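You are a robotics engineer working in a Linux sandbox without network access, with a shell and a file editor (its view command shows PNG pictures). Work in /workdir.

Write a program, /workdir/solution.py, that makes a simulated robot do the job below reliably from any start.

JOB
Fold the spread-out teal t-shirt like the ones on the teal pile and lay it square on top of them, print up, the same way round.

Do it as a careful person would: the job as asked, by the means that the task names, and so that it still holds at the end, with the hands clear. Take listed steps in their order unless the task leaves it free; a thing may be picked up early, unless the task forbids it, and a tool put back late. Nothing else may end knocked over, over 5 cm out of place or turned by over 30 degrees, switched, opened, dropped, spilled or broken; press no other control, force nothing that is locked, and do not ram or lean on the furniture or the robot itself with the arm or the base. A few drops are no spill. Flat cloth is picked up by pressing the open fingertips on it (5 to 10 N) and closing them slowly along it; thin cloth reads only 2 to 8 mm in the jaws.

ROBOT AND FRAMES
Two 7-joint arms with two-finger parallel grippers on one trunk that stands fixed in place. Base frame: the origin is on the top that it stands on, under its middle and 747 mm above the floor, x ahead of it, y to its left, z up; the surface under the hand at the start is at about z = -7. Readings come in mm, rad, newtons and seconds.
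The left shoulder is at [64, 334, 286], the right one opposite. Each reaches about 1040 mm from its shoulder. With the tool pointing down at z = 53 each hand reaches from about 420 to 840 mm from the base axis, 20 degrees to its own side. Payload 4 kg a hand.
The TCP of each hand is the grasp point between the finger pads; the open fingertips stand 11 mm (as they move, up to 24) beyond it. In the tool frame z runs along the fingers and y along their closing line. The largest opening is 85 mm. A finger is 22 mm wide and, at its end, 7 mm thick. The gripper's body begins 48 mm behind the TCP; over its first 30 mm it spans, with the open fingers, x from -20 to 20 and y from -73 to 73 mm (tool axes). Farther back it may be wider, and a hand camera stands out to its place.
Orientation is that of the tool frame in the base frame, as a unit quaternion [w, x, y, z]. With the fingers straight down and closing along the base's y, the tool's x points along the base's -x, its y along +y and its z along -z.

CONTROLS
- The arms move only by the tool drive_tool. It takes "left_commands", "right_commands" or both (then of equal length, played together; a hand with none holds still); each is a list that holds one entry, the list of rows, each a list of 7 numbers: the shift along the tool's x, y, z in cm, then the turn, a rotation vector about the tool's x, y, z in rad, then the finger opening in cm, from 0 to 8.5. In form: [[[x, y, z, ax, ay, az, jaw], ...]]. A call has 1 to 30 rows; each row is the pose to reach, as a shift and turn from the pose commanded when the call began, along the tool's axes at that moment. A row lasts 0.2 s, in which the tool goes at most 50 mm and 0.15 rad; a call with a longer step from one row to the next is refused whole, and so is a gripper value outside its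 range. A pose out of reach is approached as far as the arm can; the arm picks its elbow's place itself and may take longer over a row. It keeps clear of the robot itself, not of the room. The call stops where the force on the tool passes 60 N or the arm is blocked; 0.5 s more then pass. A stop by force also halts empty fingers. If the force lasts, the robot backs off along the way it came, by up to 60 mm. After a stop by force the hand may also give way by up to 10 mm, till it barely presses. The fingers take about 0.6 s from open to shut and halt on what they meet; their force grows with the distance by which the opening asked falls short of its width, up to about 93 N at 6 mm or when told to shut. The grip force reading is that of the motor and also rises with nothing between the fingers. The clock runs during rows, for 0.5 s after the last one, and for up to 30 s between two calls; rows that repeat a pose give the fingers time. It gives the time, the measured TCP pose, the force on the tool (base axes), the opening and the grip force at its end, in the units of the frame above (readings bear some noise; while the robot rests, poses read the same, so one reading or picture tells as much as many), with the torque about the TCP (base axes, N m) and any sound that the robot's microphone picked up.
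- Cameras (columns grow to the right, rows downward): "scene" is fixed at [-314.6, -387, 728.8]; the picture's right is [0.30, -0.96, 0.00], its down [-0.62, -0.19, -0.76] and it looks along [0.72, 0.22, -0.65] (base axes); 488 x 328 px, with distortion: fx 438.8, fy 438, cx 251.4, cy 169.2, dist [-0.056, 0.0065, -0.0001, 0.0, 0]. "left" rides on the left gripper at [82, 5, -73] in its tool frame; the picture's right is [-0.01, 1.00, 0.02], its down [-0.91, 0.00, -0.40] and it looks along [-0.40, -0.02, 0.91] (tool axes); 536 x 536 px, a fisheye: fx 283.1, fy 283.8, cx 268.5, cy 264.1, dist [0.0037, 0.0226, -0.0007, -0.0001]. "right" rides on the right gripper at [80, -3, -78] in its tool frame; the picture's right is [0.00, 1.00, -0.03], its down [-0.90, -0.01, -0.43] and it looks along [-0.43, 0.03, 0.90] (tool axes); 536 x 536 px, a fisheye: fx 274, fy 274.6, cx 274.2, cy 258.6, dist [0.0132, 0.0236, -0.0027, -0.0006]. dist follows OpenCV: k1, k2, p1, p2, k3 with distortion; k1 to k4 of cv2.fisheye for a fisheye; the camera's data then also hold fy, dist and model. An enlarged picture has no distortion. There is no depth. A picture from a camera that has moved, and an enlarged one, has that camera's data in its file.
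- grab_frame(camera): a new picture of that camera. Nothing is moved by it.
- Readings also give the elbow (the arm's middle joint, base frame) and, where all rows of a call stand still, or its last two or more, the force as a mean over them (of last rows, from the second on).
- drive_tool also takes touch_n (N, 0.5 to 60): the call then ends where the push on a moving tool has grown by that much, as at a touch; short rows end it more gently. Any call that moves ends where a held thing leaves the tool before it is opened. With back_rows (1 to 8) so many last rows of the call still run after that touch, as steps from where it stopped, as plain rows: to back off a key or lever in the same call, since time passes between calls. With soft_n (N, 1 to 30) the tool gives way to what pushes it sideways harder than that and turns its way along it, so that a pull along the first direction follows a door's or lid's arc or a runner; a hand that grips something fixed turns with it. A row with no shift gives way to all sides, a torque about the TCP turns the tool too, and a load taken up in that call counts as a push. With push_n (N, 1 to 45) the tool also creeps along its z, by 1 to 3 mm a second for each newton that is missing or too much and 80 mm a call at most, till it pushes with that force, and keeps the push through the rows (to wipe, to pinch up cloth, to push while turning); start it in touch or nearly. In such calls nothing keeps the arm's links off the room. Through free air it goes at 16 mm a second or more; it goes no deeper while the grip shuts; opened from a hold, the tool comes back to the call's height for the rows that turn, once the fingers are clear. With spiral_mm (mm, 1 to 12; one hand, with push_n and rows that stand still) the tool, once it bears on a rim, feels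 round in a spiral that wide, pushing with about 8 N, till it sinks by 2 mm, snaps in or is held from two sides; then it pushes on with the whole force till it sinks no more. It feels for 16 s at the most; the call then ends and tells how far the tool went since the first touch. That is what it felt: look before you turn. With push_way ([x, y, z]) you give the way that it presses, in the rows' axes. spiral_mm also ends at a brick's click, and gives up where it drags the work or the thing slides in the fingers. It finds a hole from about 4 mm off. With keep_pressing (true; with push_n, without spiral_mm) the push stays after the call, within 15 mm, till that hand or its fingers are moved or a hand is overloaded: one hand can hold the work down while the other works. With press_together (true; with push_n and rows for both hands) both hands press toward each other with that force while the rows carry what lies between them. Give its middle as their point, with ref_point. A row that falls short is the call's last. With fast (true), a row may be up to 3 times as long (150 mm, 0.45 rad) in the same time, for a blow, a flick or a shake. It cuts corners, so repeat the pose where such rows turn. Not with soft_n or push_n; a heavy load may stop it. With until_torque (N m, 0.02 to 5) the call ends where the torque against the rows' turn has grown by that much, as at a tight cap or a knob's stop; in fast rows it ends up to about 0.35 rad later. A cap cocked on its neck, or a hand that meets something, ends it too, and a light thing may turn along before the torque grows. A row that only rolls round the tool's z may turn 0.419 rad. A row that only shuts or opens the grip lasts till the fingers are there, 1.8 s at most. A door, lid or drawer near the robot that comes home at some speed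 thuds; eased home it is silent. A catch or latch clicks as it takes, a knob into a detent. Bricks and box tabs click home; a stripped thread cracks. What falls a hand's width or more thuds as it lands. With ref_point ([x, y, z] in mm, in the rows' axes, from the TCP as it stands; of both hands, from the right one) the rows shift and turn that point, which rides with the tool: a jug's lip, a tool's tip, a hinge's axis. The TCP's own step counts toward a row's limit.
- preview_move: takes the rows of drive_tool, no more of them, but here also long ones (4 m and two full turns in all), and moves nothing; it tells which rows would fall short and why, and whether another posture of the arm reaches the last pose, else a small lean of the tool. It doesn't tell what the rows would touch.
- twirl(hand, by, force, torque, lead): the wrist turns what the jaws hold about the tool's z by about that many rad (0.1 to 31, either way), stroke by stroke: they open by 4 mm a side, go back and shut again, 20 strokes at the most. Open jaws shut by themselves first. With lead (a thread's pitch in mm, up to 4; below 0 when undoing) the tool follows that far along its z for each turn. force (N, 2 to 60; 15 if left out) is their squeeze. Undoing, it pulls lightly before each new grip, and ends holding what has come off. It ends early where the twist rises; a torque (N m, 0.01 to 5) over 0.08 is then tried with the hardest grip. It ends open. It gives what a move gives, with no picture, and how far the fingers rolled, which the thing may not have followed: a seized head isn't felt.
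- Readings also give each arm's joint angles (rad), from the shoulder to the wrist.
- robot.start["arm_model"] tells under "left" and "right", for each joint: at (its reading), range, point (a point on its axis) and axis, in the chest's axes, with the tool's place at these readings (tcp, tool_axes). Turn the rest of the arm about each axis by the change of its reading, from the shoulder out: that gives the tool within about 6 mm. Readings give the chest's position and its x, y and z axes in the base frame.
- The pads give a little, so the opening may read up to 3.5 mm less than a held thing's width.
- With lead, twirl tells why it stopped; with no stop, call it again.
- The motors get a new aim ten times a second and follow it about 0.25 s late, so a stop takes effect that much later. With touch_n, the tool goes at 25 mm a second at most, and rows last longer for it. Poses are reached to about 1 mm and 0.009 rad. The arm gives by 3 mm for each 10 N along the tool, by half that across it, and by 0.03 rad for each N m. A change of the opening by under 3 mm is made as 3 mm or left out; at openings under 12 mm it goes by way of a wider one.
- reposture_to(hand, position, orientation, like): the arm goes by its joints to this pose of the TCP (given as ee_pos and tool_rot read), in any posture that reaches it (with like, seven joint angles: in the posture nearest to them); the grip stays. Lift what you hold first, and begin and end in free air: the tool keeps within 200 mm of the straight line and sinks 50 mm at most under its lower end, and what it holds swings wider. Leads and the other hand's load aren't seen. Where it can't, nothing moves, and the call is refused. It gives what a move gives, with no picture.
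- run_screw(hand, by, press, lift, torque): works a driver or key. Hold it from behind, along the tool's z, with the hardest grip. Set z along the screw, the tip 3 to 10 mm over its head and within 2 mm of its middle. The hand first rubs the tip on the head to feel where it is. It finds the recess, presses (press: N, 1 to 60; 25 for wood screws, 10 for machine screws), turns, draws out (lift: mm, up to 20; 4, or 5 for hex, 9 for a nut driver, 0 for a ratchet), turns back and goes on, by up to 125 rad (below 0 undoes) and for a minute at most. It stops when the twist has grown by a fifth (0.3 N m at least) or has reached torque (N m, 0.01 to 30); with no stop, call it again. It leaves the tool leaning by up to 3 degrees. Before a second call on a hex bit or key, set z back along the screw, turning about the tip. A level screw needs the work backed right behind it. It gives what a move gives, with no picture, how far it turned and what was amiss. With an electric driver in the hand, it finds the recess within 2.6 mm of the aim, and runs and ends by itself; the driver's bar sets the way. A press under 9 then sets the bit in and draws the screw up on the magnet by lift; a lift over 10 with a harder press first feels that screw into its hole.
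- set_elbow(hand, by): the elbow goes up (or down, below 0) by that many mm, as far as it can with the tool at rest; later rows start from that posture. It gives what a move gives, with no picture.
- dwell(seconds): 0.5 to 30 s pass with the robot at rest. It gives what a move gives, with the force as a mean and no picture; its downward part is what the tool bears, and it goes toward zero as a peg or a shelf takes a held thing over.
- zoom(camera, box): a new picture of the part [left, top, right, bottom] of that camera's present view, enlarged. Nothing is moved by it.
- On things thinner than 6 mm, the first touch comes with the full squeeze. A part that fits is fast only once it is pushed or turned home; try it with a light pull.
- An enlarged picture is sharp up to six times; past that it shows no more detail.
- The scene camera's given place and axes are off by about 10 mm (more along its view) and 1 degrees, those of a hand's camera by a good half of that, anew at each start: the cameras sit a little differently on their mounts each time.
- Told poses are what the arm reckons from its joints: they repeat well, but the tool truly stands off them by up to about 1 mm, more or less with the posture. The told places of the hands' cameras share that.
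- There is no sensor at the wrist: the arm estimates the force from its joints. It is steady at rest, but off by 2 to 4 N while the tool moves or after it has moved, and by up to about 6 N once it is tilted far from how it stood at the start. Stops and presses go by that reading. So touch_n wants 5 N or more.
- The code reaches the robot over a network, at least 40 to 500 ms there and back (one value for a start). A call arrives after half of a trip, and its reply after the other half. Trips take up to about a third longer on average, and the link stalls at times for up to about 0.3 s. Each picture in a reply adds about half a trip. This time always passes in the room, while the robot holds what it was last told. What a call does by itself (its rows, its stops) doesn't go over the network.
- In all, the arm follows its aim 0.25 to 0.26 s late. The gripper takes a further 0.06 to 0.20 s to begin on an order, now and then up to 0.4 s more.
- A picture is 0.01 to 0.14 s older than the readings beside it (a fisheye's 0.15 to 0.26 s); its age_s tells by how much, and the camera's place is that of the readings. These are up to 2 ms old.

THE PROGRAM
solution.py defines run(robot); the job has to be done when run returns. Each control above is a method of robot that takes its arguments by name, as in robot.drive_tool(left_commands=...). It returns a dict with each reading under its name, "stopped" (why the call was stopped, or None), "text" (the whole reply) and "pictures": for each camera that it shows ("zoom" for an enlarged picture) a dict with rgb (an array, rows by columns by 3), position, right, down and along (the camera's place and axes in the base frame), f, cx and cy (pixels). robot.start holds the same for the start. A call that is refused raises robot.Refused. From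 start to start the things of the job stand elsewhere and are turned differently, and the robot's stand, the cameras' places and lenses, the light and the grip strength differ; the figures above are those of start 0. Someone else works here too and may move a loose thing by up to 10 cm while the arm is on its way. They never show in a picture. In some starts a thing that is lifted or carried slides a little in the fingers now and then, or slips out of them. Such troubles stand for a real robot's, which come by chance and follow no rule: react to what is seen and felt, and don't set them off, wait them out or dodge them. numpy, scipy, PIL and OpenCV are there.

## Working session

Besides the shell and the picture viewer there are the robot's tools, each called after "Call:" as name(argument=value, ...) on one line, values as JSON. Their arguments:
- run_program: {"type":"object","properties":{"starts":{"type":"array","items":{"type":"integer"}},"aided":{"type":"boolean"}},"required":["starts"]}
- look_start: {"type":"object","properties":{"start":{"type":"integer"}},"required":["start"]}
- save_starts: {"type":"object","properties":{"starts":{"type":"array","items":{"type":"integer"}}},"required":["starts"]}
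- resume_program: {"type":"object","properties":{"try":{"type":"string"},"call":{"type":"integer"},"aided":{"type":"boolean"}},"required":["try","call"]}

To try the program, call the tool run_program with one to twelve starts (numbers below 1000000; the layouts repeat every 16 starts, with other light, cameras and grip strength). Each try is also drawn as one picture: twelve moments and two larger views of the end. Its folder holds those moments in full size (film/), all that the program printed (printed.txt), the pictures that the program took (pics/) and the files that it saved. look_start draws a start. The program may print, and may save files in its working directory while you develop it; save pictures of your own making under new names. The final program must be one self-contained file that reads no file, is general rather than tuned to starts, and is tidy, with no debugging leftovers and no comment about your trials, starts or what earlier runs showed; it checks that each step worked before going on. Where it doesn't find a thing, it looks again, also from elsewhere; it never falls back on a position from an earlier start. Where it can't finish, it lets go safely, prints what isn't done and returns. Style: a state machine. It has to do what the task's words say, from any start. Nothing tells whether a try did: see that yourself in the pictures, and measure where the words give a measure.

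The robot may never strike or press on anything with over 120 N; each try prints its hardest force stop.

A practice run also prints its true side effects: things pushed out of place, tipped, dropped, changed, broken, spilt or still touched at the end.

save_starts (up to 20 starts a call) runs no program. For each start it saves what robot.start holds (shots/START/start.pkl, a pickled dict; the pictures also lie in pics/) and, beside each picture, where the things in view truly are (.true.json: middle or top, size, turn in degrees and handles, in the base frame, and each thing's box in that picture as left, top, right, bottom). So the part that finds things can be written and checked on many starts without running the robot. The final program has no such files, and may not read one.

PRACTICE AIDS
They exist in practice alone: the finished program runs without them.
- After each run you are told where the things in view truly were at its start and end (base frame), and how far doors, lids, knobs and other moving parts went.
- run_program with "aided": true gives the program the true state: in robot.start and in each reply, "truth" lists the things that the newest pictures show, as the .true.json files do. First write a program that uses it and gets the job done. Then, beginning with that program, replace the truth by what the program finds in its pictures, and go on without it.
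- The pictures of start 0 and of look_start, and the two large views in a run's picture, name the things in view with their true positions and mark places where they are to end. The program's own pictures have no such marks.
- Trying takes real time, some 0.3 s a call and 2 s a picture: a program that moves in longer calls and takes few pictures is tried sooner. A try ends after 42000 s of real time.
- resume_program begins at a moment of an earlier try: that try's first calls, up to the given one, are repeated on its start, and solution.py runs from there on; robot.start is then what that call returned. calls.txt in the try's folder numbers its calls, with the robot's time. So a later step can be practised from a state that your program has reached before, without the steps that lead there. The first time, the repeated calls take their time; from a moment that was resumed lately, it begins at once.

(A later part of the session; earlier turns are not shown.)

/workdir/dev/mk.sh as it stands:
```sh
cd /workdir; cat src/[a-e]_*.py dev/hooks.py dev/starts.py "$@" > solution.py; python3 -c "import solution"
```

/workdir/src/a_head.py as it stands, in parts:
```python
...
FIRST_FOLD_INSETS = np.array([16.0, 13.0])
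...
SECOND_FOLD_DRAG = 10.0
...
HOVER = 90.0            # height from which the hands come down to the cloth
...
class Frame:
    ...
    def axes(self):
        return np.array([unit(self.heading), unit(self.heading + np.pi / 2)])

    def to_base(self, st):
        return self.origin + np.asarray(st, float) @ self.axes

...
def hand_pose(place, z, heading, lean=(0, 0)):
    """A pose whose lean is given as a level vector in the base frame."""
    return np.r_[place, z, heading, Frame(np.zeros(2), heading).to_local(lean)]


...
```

```bash
cd /workdir && cat src/b_vision.py; cat dev/hooks.py; cat dev/starts.py | head -30; cat dev/sf.py dev/st.py dev/pw.py
```

```text
# ---------------------------------------------------------------- seeing

def camera_frame(picture, error):
    """A camera's place and axes (as rows), corrected by a shift and a turn in its own axes."""
    axes = np.array([picture["right"], picture["down"], picture["along"]], float)
    return picture["position"] + error[:3] @ axes, Rotation.from_rotvec(error[3:]).as_matrix() @ axes


def pixels_of(picture, rays):
    """Columns and rows of rays given in camera axes, and which of them are in the picture."""
    off_axis = norm(rays[..., :2]) + 1e-9
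    angle = np.arctan2(off_axis, rays[..., 2])
    if picture["model"] == "fisheye":
        radius, terms = angle, picture["dist"]
    else:
        radius, terms = np.tan(np.minimum(angle, 1.0)), picture["dist"][:2]
    radius = radius * (1 + sum(k * radius ** (2 * n + 2) for n, k in enumerate(terms)))
    columns = picture["cx"] + picture["f"] * radius * rays[..., 0] / off_axis
    rows = picture["cy"] + picture["fy"] * radius * rays[..., 1] / off_axis
    height, width = picture["rgb"].shape[:2]
    seen = (angle < 1.02) & (columns > 1) & (columns < width - 2) & (rows > 1) & (rows < height - 2)
    return columns.astype(np.float32), rows.astype(np.float32), seen


def signed_distance(points, polygon):
    """Distance of points from a closed polygon, signed by the side of the nearest edge."""
    edges = np.roll(polygon, -1, axis=0) - polygon
    offsets = points[:, None] - polygon
    share = np.clip((offsets * edges).sum(2) / (edges ** 2).sum(1), 0, 1)
    offsets = offsets - share[..., None] * edges
    nearest = norm(offsets).argmin(1)
    offset, edge = offsets[np.arange(len(points)), nearest], edges[nearest]
    return norm(offset) * np.sign(edge[:, 0] * offset[:, 1] - edge[:, 1] * offset[:, 0])


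@dataclass
class Patch:
    """A connected piece of teal cloth."""
    outline: np.ndarray
    area: float
    whole: bool
    flame: Frame | None     # at the print's flame, heading for the collar

    @property
    def middle(self):
        return np.array(cv2.minEnclosingCircle(self.outline.astype(np.float32))[0])

    @property
    def is_long(self):
        """Whether it is longer than a shirt that is folded in half."""
        return 2 * norm(self.outline - self.middle).max() > 0.83 * SHIRT_LENGTH


class TopView:
    """A picture redrawn as a map of one level plane."""

    def __init__(self, picture, error, middle, height, radius=330.0, step=1.5):
        self.picture, self.height, self.step = picture, height, step
        ticks = np.arange(-radius, radius, step)
        self.xy = np.dstack(np.meshgrid(middle[0] + ticks, middle[1] + ticks))
        self.place, self.axes = camera_frame(picture, error)
        columns, rows, self.seen = pixels_of(picture, self.rays(self.xy))
        rgb = cv2.GaussianBlur(picture["rgb"].astype(np.float32), (0, 0), 0.8)
        self.rgb = cv2.remap(rgb, columns, rows, cv2.INTER_LINEAR)
        red, green, blue = cv2.split(self.rgb)
        cool = np.minimum(green, blue)
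        tealness = (cool - red) / (cool + red + 12)
        self.teal = self.seen & (tealness > 0.12)
        self.warm = self.seen & (tealness < -0.06)
        self.yellow = self.warm & (green > 0.62 * red) & (green > 1.25 * blue)

    def rays(self, xy):
        """Rays, in camera axes, to points of the plane."""
        return (xy - self.place[:2]) @ self.axes[:, :2].T + (self.height - self.place[2]) * self.axes[:, 2]

    def grown(self, mask, by):
        """A mask grown by a distance, or shrunk where that is negative."""
        size = 2 * round(abs(by) / self.step) + 1
        disc = cv2.getStructuringElement(cv2.MORPH_ELLIPSE, (size, size))
        return (cv2.dilate if by > 0 else cv2.erode)(mask.astype(np.uint8), disc) > 0

    def filled(self, outline):
        corners = np.round((outline - self.xy[0, 0]) / self.step).astype(np.int32)
        return cv2.fillPoly(np.zeros(self.teal.shape, np.uint8), [corners], 1) > 0

    def flames(self):
        """The printed candle flames: yellow spots amid teal, each above its warm-coloured candle."""
        count, labels, stats, _ = cv2.connectedComponentsWithStats(self.yellow.astype(np.uint8))
        found = []
        for label in range(1, count):
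            if not 50 < stats[label, cv2.CC_STAT_AREA] * self.step ** 2 < 700:
                continue
            spot = labels == label
            middle = self.xy[spot].mean(0)
            distance = norm(self.xy - middle)
            candle = self.warm & (distance > 18) & (distance < 42)
            ring = self.grown(spot, 8) & ~self.grown(spot, 4)
            if self.teal[ring].mean() < 0.6 or candle.sum() * self.step ** 2 < 250:
                continue
            flame = Frame(middle, bearing(middle - self.xy[candle].mean(0)))
            long, wide = flame.to_local(self.xy[spot]).std(0)
            if wide < min(long, 6.5):
                found.append(flame)
        return found

    def patches(self):
        """The pieces of teal cloth in view, largest first."""
        cloth = self.grown(self.grown(self.teal, -3), 4.5)
        rim = self.grown(np.pad(~self.seen[1:-1, 1:-1], 1, constant_values=True), 3)
        flames, found = self.flames(), []
        for contour in cv2.findContours(cloth.astype(np.uint8), cv2.RETR_EXTERNAL, cv2.CHAIN_APPROX_NONE)[0]:
            area = cv2.contourArea(contour) * self.step ** 2
            if area < 2500:
                continue
            columns, rows = contour[:, 0].T
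            outline = self.xy[rows, columns]
            hull = cv2.convexHull(outline.astype(np.float32))
            own = [f for f in flames if cv2.pointPolygonTest(hull, tuple(f.origin), False) > 0]
            found.append(Patch(outline, area, not rim[rows, columns].any(), own[0] if own else None))
        return sorted(found, key=lambda patch: -patch.area)

    def garments(self):
        """The patches that show the print."""
        return [patch for patch in self.patches() if patch.flame and patch.area > 12000]

    def shirt(self):
        for patch in self.garments():
            if patch.is_long:
                return patch
        raise Trouble("the shirt is not in view")

    def flame_near(self, spot):
        flames = [flame for flame in self.flames() if norm(flame.origin - spot) < 160]
        return min(flames, key=lambda flame: norm(flame.origin - spot), default=None)

    def shows_candle(self, flame):
        """Whether enough of a flame's candle is in the picture to tell its heading."""
        return self.seen[norm(self.xy - flame.to_base([-25, 0])) < 28].all()

    def differs_from(self, patch):
        """Whether this patch's print shows elsewhere, or cloth outside its outline, or bare table inside it."""
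        flame = self.flame_near(patch.flame.origin)
        if flame and norm(flame.origin - patch.flame.origin) > 18:
            return True
        foot, above = self.place[:2], self.place[2] - self.height
        inside = self.filled(patch.outline)
        hidden = inside | self.filled(foot + (patch.outline - foot) * above / (above - BULGE))
        outer = self.grown(hidden, 28) & ~self.grown(hidden, 12)
        inner = self.grown(inside, -14) & ~self.grown(inside, -30)
        steep = norm(self.xy - foot) < 2.2 * above
        bright = self.rgb[..., 0] > 1.5 * np.median(self.rgb[self.teal, 0]) if self.teal.any() else True
        wrong = steep & ((outer & self.teal) | (inner & self.warm & bright))
        return wrong.sum() * self.step ** 2 > 500


def calibrate(sightings, height):
    """The camera's mounting error and the cloth's height, from several views of the flat shirt."""
    rays = [view.rays(patch.outline[::6]) for view, patch in sightings]
    flame = sightings[0][1].flame
    spread = np.r_[[5.0] * 3, [0.008] * 3, 8.0, 200.0, 200.0, 1.0, 0.2, 0.2]

    def residuals(guess):
        values = guess * spread
        frame = Frame(flame.origin + values[7:9], flame.heading + values[9])
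        misses = [4 * guess]
        for (view, _), own in zip(sightings, rays):
            place, axes = camera_frame(view.picture, values[:6])
            ways = own @ axes
            points = place[:2] + ways[:, :2] * (height + values[6] - place[2]) / ways[:, 2:]
            misses.append(signed_distance(frame.to_local(points) / (1 + values[10:]) + [FLAME_S, 0], SHIRT))
        return np.concatenate(misses)

    fit = least_squares(residuals, np.zeros(len(spread)), loss="soft_l1", f_scale=3.0, max_nfev=25)
    values = fit.x * spread
    misfit = max(np.percentile(abs(fit.fun[len(spread):]), 75), abs(fit.x[:7]).max())
    return values[:6], height + values[6], 1 + values[10:], misfit


class Shirt:
    """How the shirt lies: its frame (at the middle of the hem) and how far it reaches to each side."""

    STATIONS = np.arange(20.0, 321.0, 20.0)

    def __init__(self, patch, scale):
        self.patch, self.scale = patch, scale
        self.stations = self.STATIONS * scale[0]
        self.frame = self.frame_from_flame(np.zeros(3))
        for _ in range(3):
            self.align()
        along, across = self.frame.to_local(patch.outline).T
        middle = along[abs(across) < 50]
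        self.collar = along.max()
        self.hem = np.median(middle[middle < middle.min() + 60])

    def frame_from_flame(self, correction):
        """The frame that the print gives, with a correction in s, t and heading."""
        flame = Frame(self.patch.flame.origin, self.patch.flame.heading + correction[2])
        return Frame(flame.to_base(correction[:2] - [FLAME_S * self.scale[0], 0]), flame.heading)

    def align(self):
        """Fit the frame to the print, the collar, the hem and any side that lies open."""
        along, across = self.frame.to_local(self.patch.outline).T
        use = abs(across) < 52 * self.scale[1]
        for side in (1, -1):
            if self.lies_open(side):
                use |= side * across > 0
        hem = self.patch.outline[use & (along < along.min() + 25) & (abs(across) < 120)][::3]
        rest = self.patch.outline[use & (along > along.min() + 25)][::3]

        def residuals(correction):
            frame = self.frame_from_flame(correction)
            level = frame.to_local(hem)[:, 0]
            return np.r_[signed_distance(frame.to_local(rest), SHIRT * self.scale),
                         0.5 * (level - level.sum() / max(len(level), 1)), np.full(15, correction[1])]

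        limits = np.array([30.0, 15.0, 0.25])
        fit = least_squares(residuals, np.zeros(3), bounds=(-limits, limits), x_scale=limits,
                            loss="soft_l1", f_scale=3.0, max_nfev=15)
        self.frame = self.frame_from_flame(fit.x)

    def reach(self, side):
        """The cloth's extent from the centre line at each station."""
        along, across = self.frame.to_local(self.patch.outline).T
        return np.array([(side * across[abs(along - s) < 5]).max(initial=0) for s in self.stations])

    def lies_open(self, side):
        reach = self.reach(side) / self.scale[1]
        return np.median(reach[:8]) > 110 and reach.max() > 185


@dataclass
class Pile:
    frame: Frame            # at its middle, heading for the collar
    size: np.ndarray        # length and width
    outline: np.ndarray     # in its own frame
    flame: Frame            # in its own frame
    top: float

    @property
    def surroundings(self):
        return self.frame.to_base(1.6 * self.outline)

    def frame_with(self, flame, with_turn):
        """Its frame, going by where its flame is seen."""
        turn = wrap(flame.heading - self.flame.heading - self.frame.heading) if with_turn else 0.0
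        frame = Frame(flame.origin, self.frame.heading + turn)
        return Frame(frame.to_base(-self.flame.origin), frame.heading)


def measure_pile(patch, flame, top):
    """Square a frame to a pile's print and the two sides of its outline."""
    frame = Frame(patch.middle, flame.heading)
    along, across = frame.to_local(patch.outline).T
    sides = [(abs(along) < 0.6 * along.max()) & (k * across > 0) for k in (1, -1)]
    frame.heading += 0.4 * np.mean([np.polyfit(along[side], across[side], 1)[0] for side in sides])
    low, high = np.percentile(frame.to_local(patch.outline), [1, 99], axis=0)
    frame.origin = frame.to_base((low + high) / 2)
    flame = Frame(frame.to_local(flame.origin), flame.heading - frame.heading)
    return Pile(frame, high - low, frame.to_local(patch.outline), flame, top)


def crossing(views, points):
    """The place nearest to the views' lines of sight through points of their planes."""
    across = []
    for view, point in zip(views, points):
        way = np.r_[point, view.height] - view.place
        across.append(np.eye(3) - np.outer(way, way) / (way @ way))
    return np.linalg.solve(sum(across), sum(a @ view.place for a, view in zip(across, views)))


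# ======== development hooks ========
import time, pickle, sys
P={"jaw":54}
np.set_printoptions(precision=3,suppress=True,linewidth=200)
import builtins,traceback
def print(*a):
    with open('log.txt','a') as f: builtins.print(*a,file=f)
    if sys._getframe(1).f_code.co_qualname.startswith('Job.'): builtins.print(*a)
class Spy:
    def __init__(s,r): s.r=r; s.start=r.start; s.Refused=r.Refused; s.n=0; s.t0=time.time()
    def __getattr__(s,name):
        def call(**kw):
            s.n+=1
            try: l=getattr(s.r,name)(**kw)
            except s.r.Refused as e: print('#',s.n,name,'REFUSED',e); raise
            f=sys._getframe(1); who=f.f_code.co_name+'<'+f.f_back.f_code.co_name
            if name in('drive_tool','set_elbow','reposture_to'):
                print(f"#{s.n} {who} t{l['clock']} r{time.time()-s.t0:.0f}",' | '.join(f"{np.round(l[h+'_ee_pos']).astype(int).tolist()} Fz{l[h+'_wrist_force'][2]} w{l[h+'_gripper_width']} g{l[h+'_grip_force']} q{np.round(l[h+'_joint angles'],1).tolist()}".replace(', ',',') for h in HANDS))
                for line in l['text'].split('\n'):
                    if not line.startswith(('left_','right_','clock','chest','left joints','right joints')): print('   !!',line)
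            if name=='preview_move': print('PREVIEW',l['text'][:400])
            if name=='grab_frame' and l.get('truth'):
                for t in l['truth']:
                    if t['name']=='teal t-shirt': print('   TRUTH',t['own_corners'],t['neck'],t['top_z'],t['centre'],t['lies_open'])
                    if t['name'].startswith('folded') and t['centre'][2]>16: print('   TPILE',t['centre'],t['yaw'])
            return l
        return call
_n=[0]; _st=['']
_init=TopView.__init__
def _tv(self,*a,**k):
    _init(self,*a,**k); _n[0]+=1
    if self.step<2:
        im=np.clip(self.rgb,0,255).astype('u1')
        for f in self.flames():
            p=(f.origin-self.xy[0,0])/self.step; cv2.circle(im,tuple(p.astype(int)),1,(255,0,255),-1)
        cv2.imwrite(f'tv{_n[0]:02d}_{_st[0]}.png',im.transpose(1,0,2)[::-1,::-1,::-1])
TopView.__init__=_tv
_verify=Job.verify
def _v(self):
    r=_verify(self)
    if r is State.DONE:
        pic=self.robot.grab_frame(camera='right')['pictures']['right']; P=self.pile
        S,T=np.meshgrid(np.arange(130,-130,-.5),np.arange(130,-130,-.5),indexing='ij')
        v=TopView.__new__(TopView); v.place,v.axes=camera_frame(pic,self.camera_error); v.height=P.top+12
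        c,rr,_=pixels_of(pic,v.rays(P.frame.to_base(np.dstack([S,T]))))
        im=cv2.remap(pic["rgb"],c,rr,cv2.INTER_CUBIC)
        cv2.rectangle(im,(260-163,260-178),(260+163,260+178),(255,0,255),1); cv2.imwrite('end.png',im[...,::-1])
        try:
            v=P.frame.axes[1]
            goal=self.arms.poses.copy(); goal[0]=hand_pose(P.frame.origin+190*v+20*P.frame.axes[0],self.table+30,bearing(-v),0.95*v); goal[1,2]+=60
            if self.planner.strain(goal[None],10).max()>3: goal=self.planner.relax([goal],10)[0][0]
            self.arms.travel(goal); self.robot.dwell(seconds=.5)
            pic=self.robot.grab_frame(camera='left')['pictures']['left']
            place,axes=camera_frame(pic,np.zeros(6))
            S,Z=np.meshgrid(np.arange(-150,150,.6),np.arange(150,-150,-.6))
            X=np.dstack([P.frame.to_base(np.dstack([S,0*S])),Z+self.table])
            c,rr,_=pixels_of(pic,(X-place)@axes.T); cv2.imwrite("side.png",cv2.remap(pic["rgb"],c,rr,cv2.INTER_CUBIC)[...,::-1])
        except Exception as e: print('side view failed',e)
    return r
Job.verify=_v
def _dump(name):
    f=getattr(Job,name)
    def g(self):
        _st[0]=name; print('==',name,'after call',self.robot.n)
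        try: r=f(self)
        except ValueError: print(traceback.format_exc()); raise
        if name=='calibrate': print('CAL',self.camera_error,self.cloth_z,self.scale)
        if name=='inspect':
            print("SHIRT", self.shirt.frame.origin, np.degrees(self.shirt.frame.heading), self.shirt.hem, self.shirt.collar)
            for side in (1, -1): print("   ", side, self.shirt.reach(side).round())
        return r
    setattr(Job,name,g)
for n_ in ('search','calibrate','measure_pile','inspect','fold_side','lift','lay','verify','recover'): _dump(n_)
_sp=Job.survey_pile
def _s(self):
    p=_sp(self); print('PILE',p.frame.origin,np.degrees(p.frame.heading),p.size,p.flame,p.top)
    if self.pile:
        o=self.pile.frame.to_local(p.frame.to_base(p.outline)); f=self.pile.frame.to_local(p.frame.to_base(p.flame.origin))
        print('END',o.min(0).round(),o.max(0).round(),'flame',f.round(),round(np.degrees(p.frame.heading+p.flame.heading-self.pile.frame.heading)),'dz',round(p.top-self.pile.top))
    return p
Job.survey_pile=_s
_pl=Planner.plans
def _p(self,*a):
    t=time.process_time()
    for path in _pl(self,*a):
        print('PLAN',round(time.process_time()-t,1),round(self.strain(path,10).max()),path[1].round(2).tolist(), path[-2, :, 4:].round(2).tolist()); yield path
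Planner.plans=_p
def run(robot):
    n=STARTS.get(round(robot.start['pictures']['left']['f']+robot.start['pictures']['right']['cx']*7+robot.start['pictures']['right']['cy']*91,1)); P.update(EXP.get(n) or EXP.get('any',[{}])[int(robot.start['pictures']['right']['cy']*9973)%len(EXP.get('any',[0]))]); print('PARAM',n,P)
    globals().update({k:np.array(v,float) if isinstance(v,list) else v for k,v in P.items() if k.isupper()})
    try: Job(Spy(robot)).run()
    except Exception as e: print(traceback.format_exc()); builtins.print('FAILED',repr(e))
STARTS={27865.8: 72, 26402.1: 12, 27171.7: 42, 26349.7: 11, 27382.3: 6, 25735.1: 0, 27294.1: 3, 25923.3: 51, 27282.3: 73, 26025.1: 37, 27385.2: 35, 25592.0: 41, 26312.5: 14, 27042.8: 65, 25567.3: 25, 25887.1: 5, 27994.2: 18, 27321.7: 10, 27012.8: 4, 27183.0: 26, 25843.5: 45, 26484.8: 47, 26323.1: 28, 26339.5: 48, 26641.0: 1, 26482.8: 33, 26715.7: 44, 27528.2: 52, 26490.1: 59, 26466.0: 64, 26893.8: 70, 27763.9: 46, 26861.1: 53, 27055.6: 57, 26237.6: 74, 27394.6: 2, 25097.3: 43, 27614.5: 32, 27221.4: 9, 26342.3: 34, 26494.5: 67, 26702.7: 16, 26502.7: 7, 26502.2: 50, 27249.4: 24, 26316.6: 23, 27466.4: 8, 26859.3: 19, 25780.5: 75, 26019.7: 36, 26653.2: 54, 26914.5: 58, 26376.7: 39, 26024.3: 68, 26860.0: 21, 26963.3: 69, 27056.7: 49, 26490.2: 20, 27033.3: 38, 25711.7: 31, 26426.7: 66, 26363.5: 30, 27048.7: 17, 26094.6: 13, 27249.3: 71, 26540.7: 40, 26654.2: 27, 26371.1: 29, 26475.9: 22, 26759.5: 15}
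import sys,re,numpy as np
for d in sys.argv[1:]:
    t=open(d+'/log.txt').read()
    parts=t.split('SHIRT')[1:]
    out=[]
    for k,p in enumerate(parts):
        r=[np.array(x.split(),float) for x in re.findall(r'^ +-?1 \[(.*)\]',p,re.M)[:2]]
        w=[re.findall(r' w([\d.]+)',l) for l in p.split('\n') if re.match(r'#\d+ follow<(shut|fold_side)',l)]
        if k: out.append(' '.join('open' if x.max()>150 else str(x[[1,4,8,11,14]].astype(int).tolist()).replace(',','') for x in r))
        if w and k<len(parts)-1: out.append('w'+'/'.join(w[0])+'>'+'/'.join(w[-1]))
    print(d[5:].replace('start',''),' | '.join(out))
import sys,re,numpy as np
for d in sys.argv[1:]:
    t=open(d+'/log.txt').read(); i=t.rfind('SHIRT')
    r=[np.array(x.split(),float) for x in re.findall(r'^ +-?1 \[(.*)\]',t[i:],re.M)[:2]]
    pl=re.findall(r'^PLAN (.*)',t[i:],re.M)
    if not pl: print(d,'-'); continue
    a=eval(pl[-1][pl[-1].index('[['):].replace(']] [[',']],[['))
    w=[re.findall(r' w([\d.]+)',l) for l in t[i:].split('\n') if re.match(r'#\d+ (follow<(pinch|stack|carry|lift|lay))',l)]
    f=[re.findall(r'Fz([-\d.]+)',l) for l in t[i:].split('\n') if re.match(r'#\d+ (press|follow<pinch)',l)]
    P=eval(re.search(r'PARAM \S+ (.*)',t)[1])
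    print(d[9:],*P.values(),'L',r[0][[1,8,14]].astype(int),'R',r[1][[1,8,14]].astype(int),'pitch',a[0][0][4],a[0][1][4],'w',*['/'.join(x) for x in w[-1:]],'F',*['/'.join(x) for x in f[-1:]])
    for m in re.finditer(r'^END.*',t,re.M):
        tr=re.findall(r'TRUTH (\[\[.*\]\]) (\[.*?\]) (\S+) (\[.*\]) (\S+)',t[:m.start()]); tp=re.findall(r'TPILE (\[.*\]) (\S+)',t[:m.start()]); x=''
        if tr:
            c,n,top,mid,lo=map(eval,tr[-1]); p,a=map(eval,tp[-1]); a=np.radians(a+90); R=np.array([[np.cos(a),np.sin(a),0],[-np.sin(a),np.cos(a),0],[0,0,1]])
            q=((np.array(c+[n,mid])-p-[0,0,10])@R.T).round().astype(int)
            x=f"hem {q[0]}{q[1]} slv {q[2,:2]}{q[3,:2]} neck {q[4]} mid {q[5]} top {top-p[2]-10:.0f}"
        print('     ',re.sub(r'\[ ','[',re.sub(r' +',' ',m[0][4:].replace('.','')+' '+x)))
import sys,re,numpy as np
for d in sys.argv[1:]:
    t=open(d+'/log.txt').read()
    if '== lift' not in t: continue
    a,b=t.split('== lift',1)
    g=lambda txt,pat,key:[np.array(re.findall(r' '+key+r'([-\d.]+)',l),float) for l in txt.split('\n') if re.match(r'#\d+ '+pat,l)]
    single=np.median(g(a,'follow<fold_side','w'))
    pl=re.findall(r'^PLAN (.*)',b.split('== lay')[0],re.M); p=eval(pl[-1][pl[-1].index('[['):].replace(']] [[',']],[['))
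    P=eval(re.search(r'PARAM \S+ (.*)',t)[1])
    f=lambda x:'/'.join(f'{v:.1f}' for v in x)
    w=g(b,'follow<(shut|carry|pinch|stack)','w')
    print(d[5:].replace('start',''),'j',P['jaw'],f'one {single:.1f}','lean %.2f %.2f'%(abs(p[0][0][4]),abs(p[0][1][4])),'F',f(g(b,'press','Fz')[-1]),'w',*map(f,w),'ratio',f(w[-1]/single),'<<' if (w[-1]/single).min()<1.45 else '')
```

```bash
cd /workdir && python3 dev/sf.py runs/029_* && cat > dev/x2.py <<'EOF'
EXP={'any':[dict(SECOND_FOLD_DRAG=-2.,FIRST_FOLD_INSETS=[12,8])]}
def side_fold_path(frame, side, pinches, flap, drag, table, turns):
    outward = side * frame.axes[1]
    profile = [(0, HOVER, 0), (0, 0, 0), (-0.3 * flap, 0.55 * flap, 0), (-0.97 * flap, flap, 0),
               (-0.45 * flap, 0.5 * flap, 0.1), (-14, 24, 0.2), (drag, 13, 0.2), (drag + 10, HOVER, 0.1)]
    return np.array([[hand_pose(place + shift * outward, table + z, frame.heading + turn, lean * outward)
                      for place, turn in zip(frame.to_base(pinches), turns)] for shift, z, lean in profile])
EOF
sh dev/mk.sh dev/x2.py; cat dev/sl.py dev/fl.py
```

```text
029_76 w2.3/2.3>2.1/2.3 | open [65 63 65 65 68] | w2.9/2.1>2.9/2.1 | [63 65 66 67 70] [63 63 63 63 69]
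029_77 w2.9/3.9>2.9/3.9 | [65 67 66 66 68] open | w2.9/2.9>2.9/2.9 | [72 74 75 76 77] [68 68 71 73 69]
029_78 w2.5/1.6>2.5/1.6 | [46 59 63 65 66] open | w4.7/2.5>4.3/2.5 | [85 89 87 78 72] [58 62 71 76 76] | w4.0/2.8>4.0/2.8 | [97 96 90 78 73] [54 58 67 77 76] | w3.1/2.5>3.1/2.5 | [80 80 71 70 67] [53 65 83 90 96] | w3.7/2.8>3.7/2.8 | [95 95 85 76 67] [58 62 78 80 79]
029_79 w2.7/2.7>2.7/2.7 | [65 69 66 66 67] open | w2.7/2.7>2.7/2.7 | [70 71 71 71 73] [68 70 72 76 78]
029_80 w2.4/2.4>2.4/2.4 | [66 67 64 65 68] open | w2.4/2.4>2.4/2.4 | [62 63 63 61 63] [66 64 66 68 67]
029_81 w1.9/2.4>1.9/2.4 | open [66 64 67 68 66] | w2.7/3.5>2.7/3.5 | [67 69 68 68 70] [65 66 68 70 72]
029_82 w4.7/3.1>4.3/3.1 | [66 68 67 67 69] open | w3.7/3.1>3.1/3.1 | [71 73 74 76 76] [69 70 72 72 69]
029_83 w2.9/2.9>2.9/2.9 | [63 66 64 64 68] open | w2.9/2.4>2.9/2.4 | [74 74 73 72 74] [63 65 67 69 69]
029_84 w2.7/2.7>2.7/2.7 | [68 68 66 66 69] open | w2.7/3.6>2.7/3.6 | [75 76 76 75 76] [61 64 67 67 67]
029_85 w2.7/2.7>2.7/2.7 | open [65 63 65 64 67] | w3.0/2.3>3.0/2.3 | [63 66 66 67 70] [63 62 62 63 64]
029_87 w2.3/2.3>2.3/2.3 | [66 68 65 64 67] open | w2.3/2.3>2.3/2.3 | [69 72 72 72 74] [71 71 72 70 69]
029_90 w1.9/2.2>1.9/1.9 | open [66 70 70 71 73] | w2.2/3.0>2.2/3.0 | [68 67 67 67 71] [65 63 67 69 72]
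import sys,re,numpy as np
rows=[]
for d in sys.argv[1:]:
    t=open(d+'/log.txt').read(); ms=list(re.finditer(r'SHIRT \[(.*?)\] (\S+)',t))
    if len(ms)<3 or 'moved' in t: continue
    R=[[np.array(x.split(),float) for x in re.findall(r'^ +-?1 \[(.*)\]',t[m.start():],re.M)[:2]] for m in ms[:3]]
    k=0 if R[1][0].max()<150 else 1; s=1-2*k; a=np.radians(float(ms[1][2])); v=-s*np.array([-np.sin(a),np.cos(a),0])
    tr=[re.findall(r'TRUTH (\[\[.*\]\]) (\[.*?\]) (\S+) (\[.*\]) (\S+)',t[:m.start()])[-1] for m in ms[:3]]
    T=[np.array(eval(x[0])+[eval(x[1])])@v for x in tr]
    dd=T[2]-T[1]
    w=np.median([float(x) for l in t.split('\n') if 'follow<fold_side' in l for x in re.findall(r' w([\d.]+)',l)])
    rows.append((R[2][0][8:15].mean()+R[2][1][8:15].mean(),f"{d[5:].replace('start','')} f1 {R[1][k][8:15].mean():.0f}->{R[2][k][8:15].mean():.0f} f2 {R[2][1-k][8:15].mean():.0f} | f1 hem {dd[k]:4.0f} sleeve {dd[3-k]:4.0f} neck {dd[4]:4.0f} | sleeve1-neck {T[1][3-k]-T[1][4]:.0f} sleeve2-neck {T[2][2+k]-T[2][4]:.0f} top {float(tr[1][2])-eval(tr[0][1])[2]:.0f} {float(tr[2][2])-eval(tr[0][1])[2]:.0f} w {w:.1f}"))
for r in sorted(rows): print(f'{r[0]:.0f}',r[1])
"""per side: reach at hem/mid, hem corner before, hanging, after, pinch width, end extent"""
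import sys,re,numpy as np
def loc(p,o,a): 
    p=np.array(p,float)[...,:2]-o; return p@np.array([[np.cos(a),-np.sin(a)],[np.sin(a),np.cos(a)]])
rows=[]
for d in sys.argv[1:]:
    t=open(d+'/log.txt').read(); i=t.rfind('SHIRT')
    if 'END' not in t or 'TRUTH' not in t: continue
    m=re.match(r'SHIRT \[(.*?)\] (\S+)',t[i:]); o=np.array(m[1].split(),float); a=np.radians(float(m[2]))
    r=[np.array(x.split(),float) for x in re.findall(r'^ +-?1 \[(.*)\]',t[i:],re.M)[:2]]
    r1=[np.array(x.split(),float) for x in re.findall(r'^ +-?1 \[(.*)\]',t,re.M)]
    first=next((k%2 for k,x in enumerate(r1) if x.max()<150))
    T=lambda s:[eval(x) for x in re.findall(r'TRUTH (\[\[.*\]\])',s)]
    b=loc(T(t[:i])[-1],o,a)
    e=t.index('\nEND'); p,an=map(eval,re.findall(r'TPILE (\[.*\]) (\S+)',t[:e])[-1]); an=np.radians(an+90)
    k=t.find('== lay',i); h=loc(T(t[k:])[0],p[:2],an) if k>0 else 0*b
    f=loc(T(t[:e])[-1],p[:2],an)
    w=[re.findall(r' w([\d.]+)',l) for l in t[i:].split('\n') if re.match(r'#\d+ (follow<(pinch|stack|carry|lift|lay))',l)][-1]
    en=re.search(r'END \[(.*?)\] \[(.*?)\]',t); ext=[float(en[2].split()[1]),-float(en[1].split()[1])]
    out=[d[5:].replace('start','')]
    for k,s in enumerate((1,-1)):
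        row=[1 if k==first else 2,r[k][1],r[k][8],r[k][14],s*b[k,1],s*h[k,1],s*f[k,1],ext[k]]
        rows.append(row+[float(w[k]),k]); out.append('f%d r %d %d %d c %3d %3d %3d ext %3d'%tuple(row)+f' w{w[k]}'+('*' if ext[k]>96 else ' '))
    print(*out,sep=' | ')
np.save('/tmp/fl.npy',rows)
```

Call:
run_program(starts=[67,39,85,80,76,77,82,84,36,66,78,79], aided=true)

```text
start 67: the program ran to its end; ended at 221 s after 92 calls; force stops 0; side effects: none; picture: runs/030_start67/film.png
truly, at the start (base frame, mm): teal t-shirt middle [274.0, -64.0, -4.0], its own corners (two of the hem, then the upper outer ends) [[68.0, 30.0, -5.0], [125.0, -233.0, -2.0], [404.0, -249.0, -4.0], [316.0, 159.0, -4.0]], the middle of its top edge [431.0, -30.0, -5.0], 100% lying open; folded teal t-shirt middle [264.0, -435.0, 23.0], turned -79.0 degrees; folded teal t-shirt middle [263.0, -445.0, 3.0], turned -81.0 degrees; kitchen roll middle [569.0, -601.0, 108.0], turned -107.0 degrees
truly, at the end (base frame, mm): teal t-shirt middle [255.0, -439.0, 46.0], its own corners (two of the hem, then the upper outer ends) [[326.0, -414.0, 38.0], [340.0, -467.0, 40.0], [267.0, -393.0, 47.0], [292.0, -497.0, 50.0]], the middle of its top edge [341.0, -415.0, 35.0], 26% lying open; folded teal t-shirt middle [264.0, -435.0, 23.0], turned -79.0 degrees; folded teal t-shirt middle [263.0, -445.0, 3.0], turned -81.0 degrees; kitchen roll middle [569.0, -601.0, 108.0], turned -107.0 degrees
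The shirt lies folded on the pile.

start 39: the program ran to its end; ended at 276 s after 107 calls; force stops 0; side effects: none; picture: runs/030_start39/film.png
truly, at the start (base frame, mm): teal t-shirt middle [282.0, -148.0, -3.0], its own corners (two of the hem, then the upper outer ends) [[122.0, 12.0, -3.0], [82.0, -255.0, -1.0], [338.0, -368.0, -2.0], [399.0, 46.0, -2.0]], the middle of its top edge [441.0, -172.0, -3.0], 100% lying open; folded teal t-shirt middle [203.0, -534.0, 25.0], turned -84.0 degrees; folded teal t-shirt middle [201.0, -543.0, 5.0], turned -87.0 degrees
truly, at the end (base frame, mm): teal t-shirt middle [190.0, -536.0, 49.0], its own corners (two of the hem, then the upper outer ends) [[256.0, -495.0, 43.0], [253.0, -522.0, 44.0], [208.0, -500.0, 50.0], [220.0, -586.0, 38.0]], the middle of its top edge [281.0, -520.0, 37.0], 26% lying open; folded teal t-shirt middle [203.0, -534.0, 25.0], turned -84.0 degrees; folded teal t-shirt middle [201.0, -543.0, 5.0], turned -87.0 degrees; large beaker middle [148.0, -831.0, 44.0], turned 11.0 degrees
The shirt lies folded on the pile.

start 85: the program ran to its end; ended at 220 s after 96 calls; force stops 0; side effects: none; picture: runs/030_start85/film.png
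truly, at the start (base frame, mm): teal t-shirt middle [245.0, -82.0, 2.0], its own corners (two of the hem, then the upper outer ends) [[30.0, -153.0, 1.0], [251.0, -308.0, 4.0], [466.0, -130.0, 3.0], [124.0, 110.0, 3.0]], the middle of its top edge [337.0, 50.0, 1.0], 100% lying open; folded teal t-shirt middle [417.0, -434.0, 30.0], turned -49.0 degrees; folded teal t-shirt middle [420.0, -443.0, 9.0], turned -51.0 degrees; kitchen roll middle [758.0, -464.0, 114.0], turned 115.0 degrees; spray bottle middle [696.0, -287.0, 134.0], turned 105.0 degrees
truly, at the end (base frame, mm): teal t-shirt middle [417.0, -434.0, 52.0], its own corners (two of the hem, then the upper outer ends) [[452.0, -376.0, 56.0], [488.0, -406.0, 48.0], [413.0, -385.0, 52.0], [473.0, -428.0, 56.0]], the middle of its top edge [480.0, -375.0, 41.0], 27% lying open; folded teal t-shirt middle [417.0, -434.0, 30.0], turned -49.0 degrees; folded teal t-shirt middle [420.0, -443.0, 9.0], turned -51.0 degrees; spray bottle middle [696.0, -287.0, 134.0], turned 105.0 degrees; kitchen roll middle [758.0, -464.0, 114.0], turned 115.0 degrees
The shirt lies folded on the pile.

start 80: the program ran to its end; ended at 223 s after 88 calls; force stops 0; side effects: none; picture: runs/030_start80/film.png
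truly, at the start (base frame, mm): teal t-shirt middle [250.0, -95.0, -4.0], its own corners (two of the hem, then the upper outer ends) [[103.0, 78.0, -5.0], [42.0, -184.0, -2.0], [288.0, -318.0, -4.0], [383.0, 89.0, -4.0]], the middle of its top edge [407.0, -131.0, -5.0], 100% lying open; folded teal t-shirt middle [221.0, -523.0, 23.0], turned -83.0 degrees; folded teal t-shirt middle [219.0, -533.0, 3.0], turned -85.0 degrees
truly, at the end (base frame, mm): teal t-shirt middle [214.0, -526.0, 46.0], its own corners (two of the hem, then the upper outer ends) [[283.0, -480.0, 42.0], [296.0, -552.0, 41.0], [237.0, -477.0, 51.0], [248.0, -560.0, 44.0]], the middle of its top edge [299.0, -508.0, 38.0], 27% lying open; folded teal t-shirt middle [221.0, -523.0, 23.0], turned -83.0 degrees; folded teal t-shirt middle [219.0, -533.0, 3.0], turned -85.0 degrees
The shirt lies folded on the pile.

start 76: the program ran to its end; ended at 194 s after 87 calls; force stops 0; side effects: none; picture: runs/030_start76/film.png
truly, at the start (base frame, mm): teal t-shirt middle [276.0, -145.0, -4.0], its own corners (two of the hem, then the upper outer ends) [[64.0, -224.0, -4.0], [289.0, -371.0, -2.0], [499.0, -187.0, -3.0], [149.0, 42.0, -3.0]], the middle of its top edge [364.0, -11.0, -4.0], 100% lying open; folded teal t-shirt middle [414.0, -492.0, 24.0], turned -55.0 degrees; folded teal t-shirt middle [417.0, -501.0, 4.0], turned -57.0 degrees; spray bottle middle [728.0, -321.0, 129.0], turned 85.0 degrees
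truly, at the end (base frame, mm): teal t-shirt middle [411.0, -494.0, 49.0], its own corners (two of the hem, then the upper outer ends) [[454.0, -457.0, 41.0], [491.0, -472.0, 38.0], [427.0, -474.0, 48.0], [452.0, -496.0, 52.0]], the middle of its top edge [473.0, -440.0, 36.0], 25% lying open; folded teal t-shirt middle [414.0, -492.0, 24.0], turned -55.0 degrees; folded teal t-shirt middle [417.0, -501.0, 4.0], turned -57.0 degrees; spray bottle middle [728.0, -321.0, 129.0], turned 85.0 degrees
The shirt lies folded on the pile.

start 77: the program ran to its end; ended at 223 s after 88 calls; force stops 0; side effects: none; picture: runs/030_start77/film.png
truly, at the start (base frame, mm): teal t-shirt middle [296.0, -75.0, -5.0], its own corners (two of the hem, then the upper outer ends) [[91.0, 21.0, -5.0], [144.0, -243.0, -3.0], [423.0, -263.0, -4.0], [341.0, 147.0, -4.0]], the middle of its top edge [454.0, -44.0, -5.0], 100% lying open; spray bottle middle [606.0, -508.0, 128.0], turned 168.0 degrees; folded teal t-shirt middle [242.0, -472.0, 23.0], turned -84.0 degrees; folded teal t-shirt middle [239.0, -481.0, 3.0], turned -87.0 degrees
truly, at the end (base frame, mm): teal t-shirt middle [227.0, -474.0, 46.0], its own corners (two of the hem, then the upper outer ends) [[300.0, -438.0, 39.0], [304.0, -502.0, 42.0], [261.0, -435.0, 50.0], [270.0, -494.0, 41.0]], the middle of its top edge [317.0, -461.0, 37.0], 29% lying open; folded teal t-shirt middle [242.0, -472.0, 23.0], turned -84.0 degrees; folded teal t-shirt middle [239.0, -481.0, 3.0], turned -87.0 degrees; spray bottle middle [606.0, -508.0, 128.0], turned 168.0 degrees
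The shirt lies folded on the pile.

start 82: the program ran to its end; ended at 170 s after 79 calls; force stops 0; side effects: none; picture: runs/030_start82/film.png
truly, at the start (base frame, mm): teal t-shirt middle [253.0, -138.0, 2.0], its own corners (two of the hem, then the upper outer ends) [[100.0, 29.0, 2.0], [48.0, -235.0, 4.0], [298.0, -360.0, 2.0], [379.0, 50.0, 2.0]], the middle of its top edge [411.0, -170.0, 1.0], 100% lying open; folded teal t-shirt middle [204.0, -535.0, 30.0], turned -84.0 degrees; large beaker middle [286.0, 265.0, 48.0], turned -61.0 degrees; folded teal t-shirt middle [202.0, -545.0, 9.0], turned -86.0 degrees
truly, at the end (base frame, mm): teal t-shirt middle [209.0, -538.0, 60.0], its own corners (two of the hem, then the upper outer ends) [[276.0, -514.0, 45.0], [266.0, -545.0, 50.0], [235.0, -495.0, 61.0], [238.0, -590.0, 55.0]], the middle of its top edge [301.0, -524.0, 31.0], 25% lying open; folded teal t-shirt middle [204.0, -535.0, 30.0], turned -84.0 degrees; folded teal t-shirt middle [202.0, -545.0, 9.0], turned -86.0 degrees
LAY: a pose was out of reach
The shirt lies folded on the pile.

start 84: the program ran to its end; ended at 224 s after 100 calls; force stops 0; side effects: none; picture: runs/030_start84/film.png
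truly, at the start (base frame, mm): teal t-shirt middle [238.0, -142.0, 1.0], its own corners (two of the hem, then the upper outer ends) [[123.0, 52.0, 0.0], [18.0, -196.0, 3.0], [238.0, -369.0, 1.0], [400.0, 17.0, 1.0]], the middle of its top edge [387.0, -205.0, 0.0], 100% lying open; large beaker middle [371.0, -687.0, 47.0], turned 26.0 degrees; folded teal t-shirt middle [110.0, -519.0, 28.0], turned -98.0 degrees; folded teal t-shirt middle [105.0, -527.0, 8.0], turned -101.0 degrees
truly, at the end (base frame, mm): teal t-shirt middle [104.0, -518.0, 51.0], its own corners (two of the hem, then the upper outer ends) [[187.0, -513.0, 43.0], [177.0, -550.0, 48.0], [139.0, -475.0, 52.0], [115.0, -579.0, 51.0]], the middle of its top edge [192.0, -531.0, 40.0], 25% lying open; folded teal t-shirt middle [110.0, -519.0, 28.0], turned -98.0 degrees; folded teal t-shirt middle [105.0, -527.0, 8.0], turned -101.0 degrees; large beaker middle [371.0, -687.0, 47.0], turned 26.0 degrees
LIFT: only the top layer was caught
The shirt lies folded on the pile.

start 36: the program ran to its end; ended at 296 s after 106 calls; force stops 0; side effects: none; picture: runs/030_start36/film.png
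truly, at the start (base frame, mm): teal t-shirt middle [238.0, -142.0, 1.0], its own corners (two of the hem, then the upper outer ends) [[123.0, 52.0, 0.0], [18.0, -196.0, 3.0], [238.0, -369.0, 1.0], [400.0, 17.0, 1.0]], the middle of its top edge [387.0, -205.0, 0.0], 100% lying open; large beaker middle [371.0, -687.0, 47.0], turned 26.0 degrees
truly, at the end (base frame, mm): teal t-shirt middle [93.0, -515.0, 52.0], its own corners (two of the hem, then the upper outer ends) [[167.0, -519.0, 46.0], [163.0, -547.0, 50.0], [108.0, -512.0, 59.0], [116.0, -513.0, 59.0]], the middle of its top edge [183.0, -526.0, 42.0], 26% lying open; folded teal t-shirt middle [110.0, -519.0, 28.0], turned -98.0 degrees; folded teal t-shirt middle [105.0, -527.0, 8.0], turned -101.0 degrees; large beaker middle [371.0, -687.0, 47.0], turned 26.0 degrees
LIFT: only the top layer was caught
The shirt lies folded on the pile.

start 66: the program ran to its end; ended at 245 s after 117 calls; force stops 0; side effects: none; picture: runs/030_start66/film.png
truly, at the start (base frame, mm): teal t-shirt middle [253.0, -138.0, 2.0], its own corners (two of the hem, then the upper outer ends) [[100.0, 29.0, 2.0], [48.0, -235.0, 4.0], [298.0, -360.0, 2.0], [379.0, 50.0, 2.0]], the middle of its top edge [411.0, -170.0, 1.0], 100% lying open; folded teal t-shirt middle [204.0, -535.0, 30.0], turned -84.0 degrees; folded teal t-shirt middle [202.0, -545.0, 9.0], turned -86.0 degrees
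truly, at the end (base frame, mm): teal t-shirt middle [220.0, -532.0, 61.0], its own corners (two of the hem, then the upper outer ends) [[244.0, -460.0, 54.0], [262.0, -573.0, 49.0], [251.0, -505.0, 42.0], [204.0, -541.0, 46.0]], the middle of its top edge [315.0, -526.0, 17.0], 28% lying open; folded teal t-shirt middle [204.0, -535.0, 30.0], turned -84.0 degrees; folded teal t-shirt middle [202.0, -545.0, 9.0], turned -86.0 degrees; large beaker middle [286.0, 265.0, 48.0], turned -61.0 degrees
LIFT: the shirt has moved
LAY: a pose was out of reach
VERIFY: no print shows on the pile
VERIFY: no print shows on the pile
VERIFY: no print shows on the pile
VERIFY: no print shows on the pile
Not done: the shirt is not shown to lie neatly on the pile (no print shows on the pile).

start 78: the program ran to its end; ended at 199 s after 88 calls; force stops 0; side effects: none; picture: runs/030_start78/film.png
truly, at the start (base frame, mm): teal t-shirt middle [225.0, -115.0, -6.0], its own corners (two of the hem, then the upper outer ends) [[5.0, -169.0, -7.0], [212.0, -341.0, -4.0], [441.0, -181.0, -6.0], [120.0, 86.0, -6.0]], the middle of its top edge [327.0, 9.0, -7.0], 100% lying open; folded teal t-shirt middle [390.0, -467.0, 21.0], turned -56.0 degrees; folded teal t-shirt middle [393.0, -476.0, 1.0], turned -59.0 degrees
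truly, at the end (base frame, mm): teal t-shirt middle [386.0, -474.0, 44.0], its own corners (two of the hem, then the upper outer ends) [[442.0, -426.0, 40.0], [463.0, -470.0, 36.0], [388.0, -427.0, 45.0], [429.0, -478.0, 41.0]], the middle of its top edge [457.0, -415.0, 33.0], 28% lying open; folded teal t-shirt middle [390.0, -467.0, 21.0], turned -56.0 degrees; folded teal t-shirt middle [393.0, -476.0, 1.0], turned -59.0 degrees
The shirt lies folded on the pile.

start 79: the program ran to its end; ended at 202 s after 87 calls; force stops 0; side effects: none; picture: runs/030_start79/film.png
truly, at the start (base frame, mm): teal t-shirt middle [246.0, -94.0, -1.0], its own corners (two of the hem, then the upper outer ends) [[90.0, 70.0, -2.0], [44.0, -195.0, 1.0], [297.0, -315.0, -1.0], [368.0, 97.0, -1.0]], the middle of its top edge [405.0, -122.0, -2.0], 100% lying open; folded teal t-shirt middle [248.0, -488.0, 26.0], turned -78.0 degrees; folded teal t-shirt middle [247.0, -498.0, 6.0], turned -81.0 degrees
truly, at the end (base frame, mm): teal t-shirt middle [241.0, -488.0, 51.0], its own corners (two of the hem, then the upper outer ends) [[294.0, -456.0, 47.0], [295.0, -522.0, 45.0], [265.0, -517.0, 50.0], [257.0, -495.0, 42.0]], the middle of its top edge [339.0, -465.0, 35.0], 29% lying open; folded teal t-shirt middle [248.0, -488.0, 26.0], turned -78.0 degrees; folded teal t-shirt middle [247.0, -498.0, 6.0], turned -81.0 degrees
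The shirt lies folded on the pile.
```

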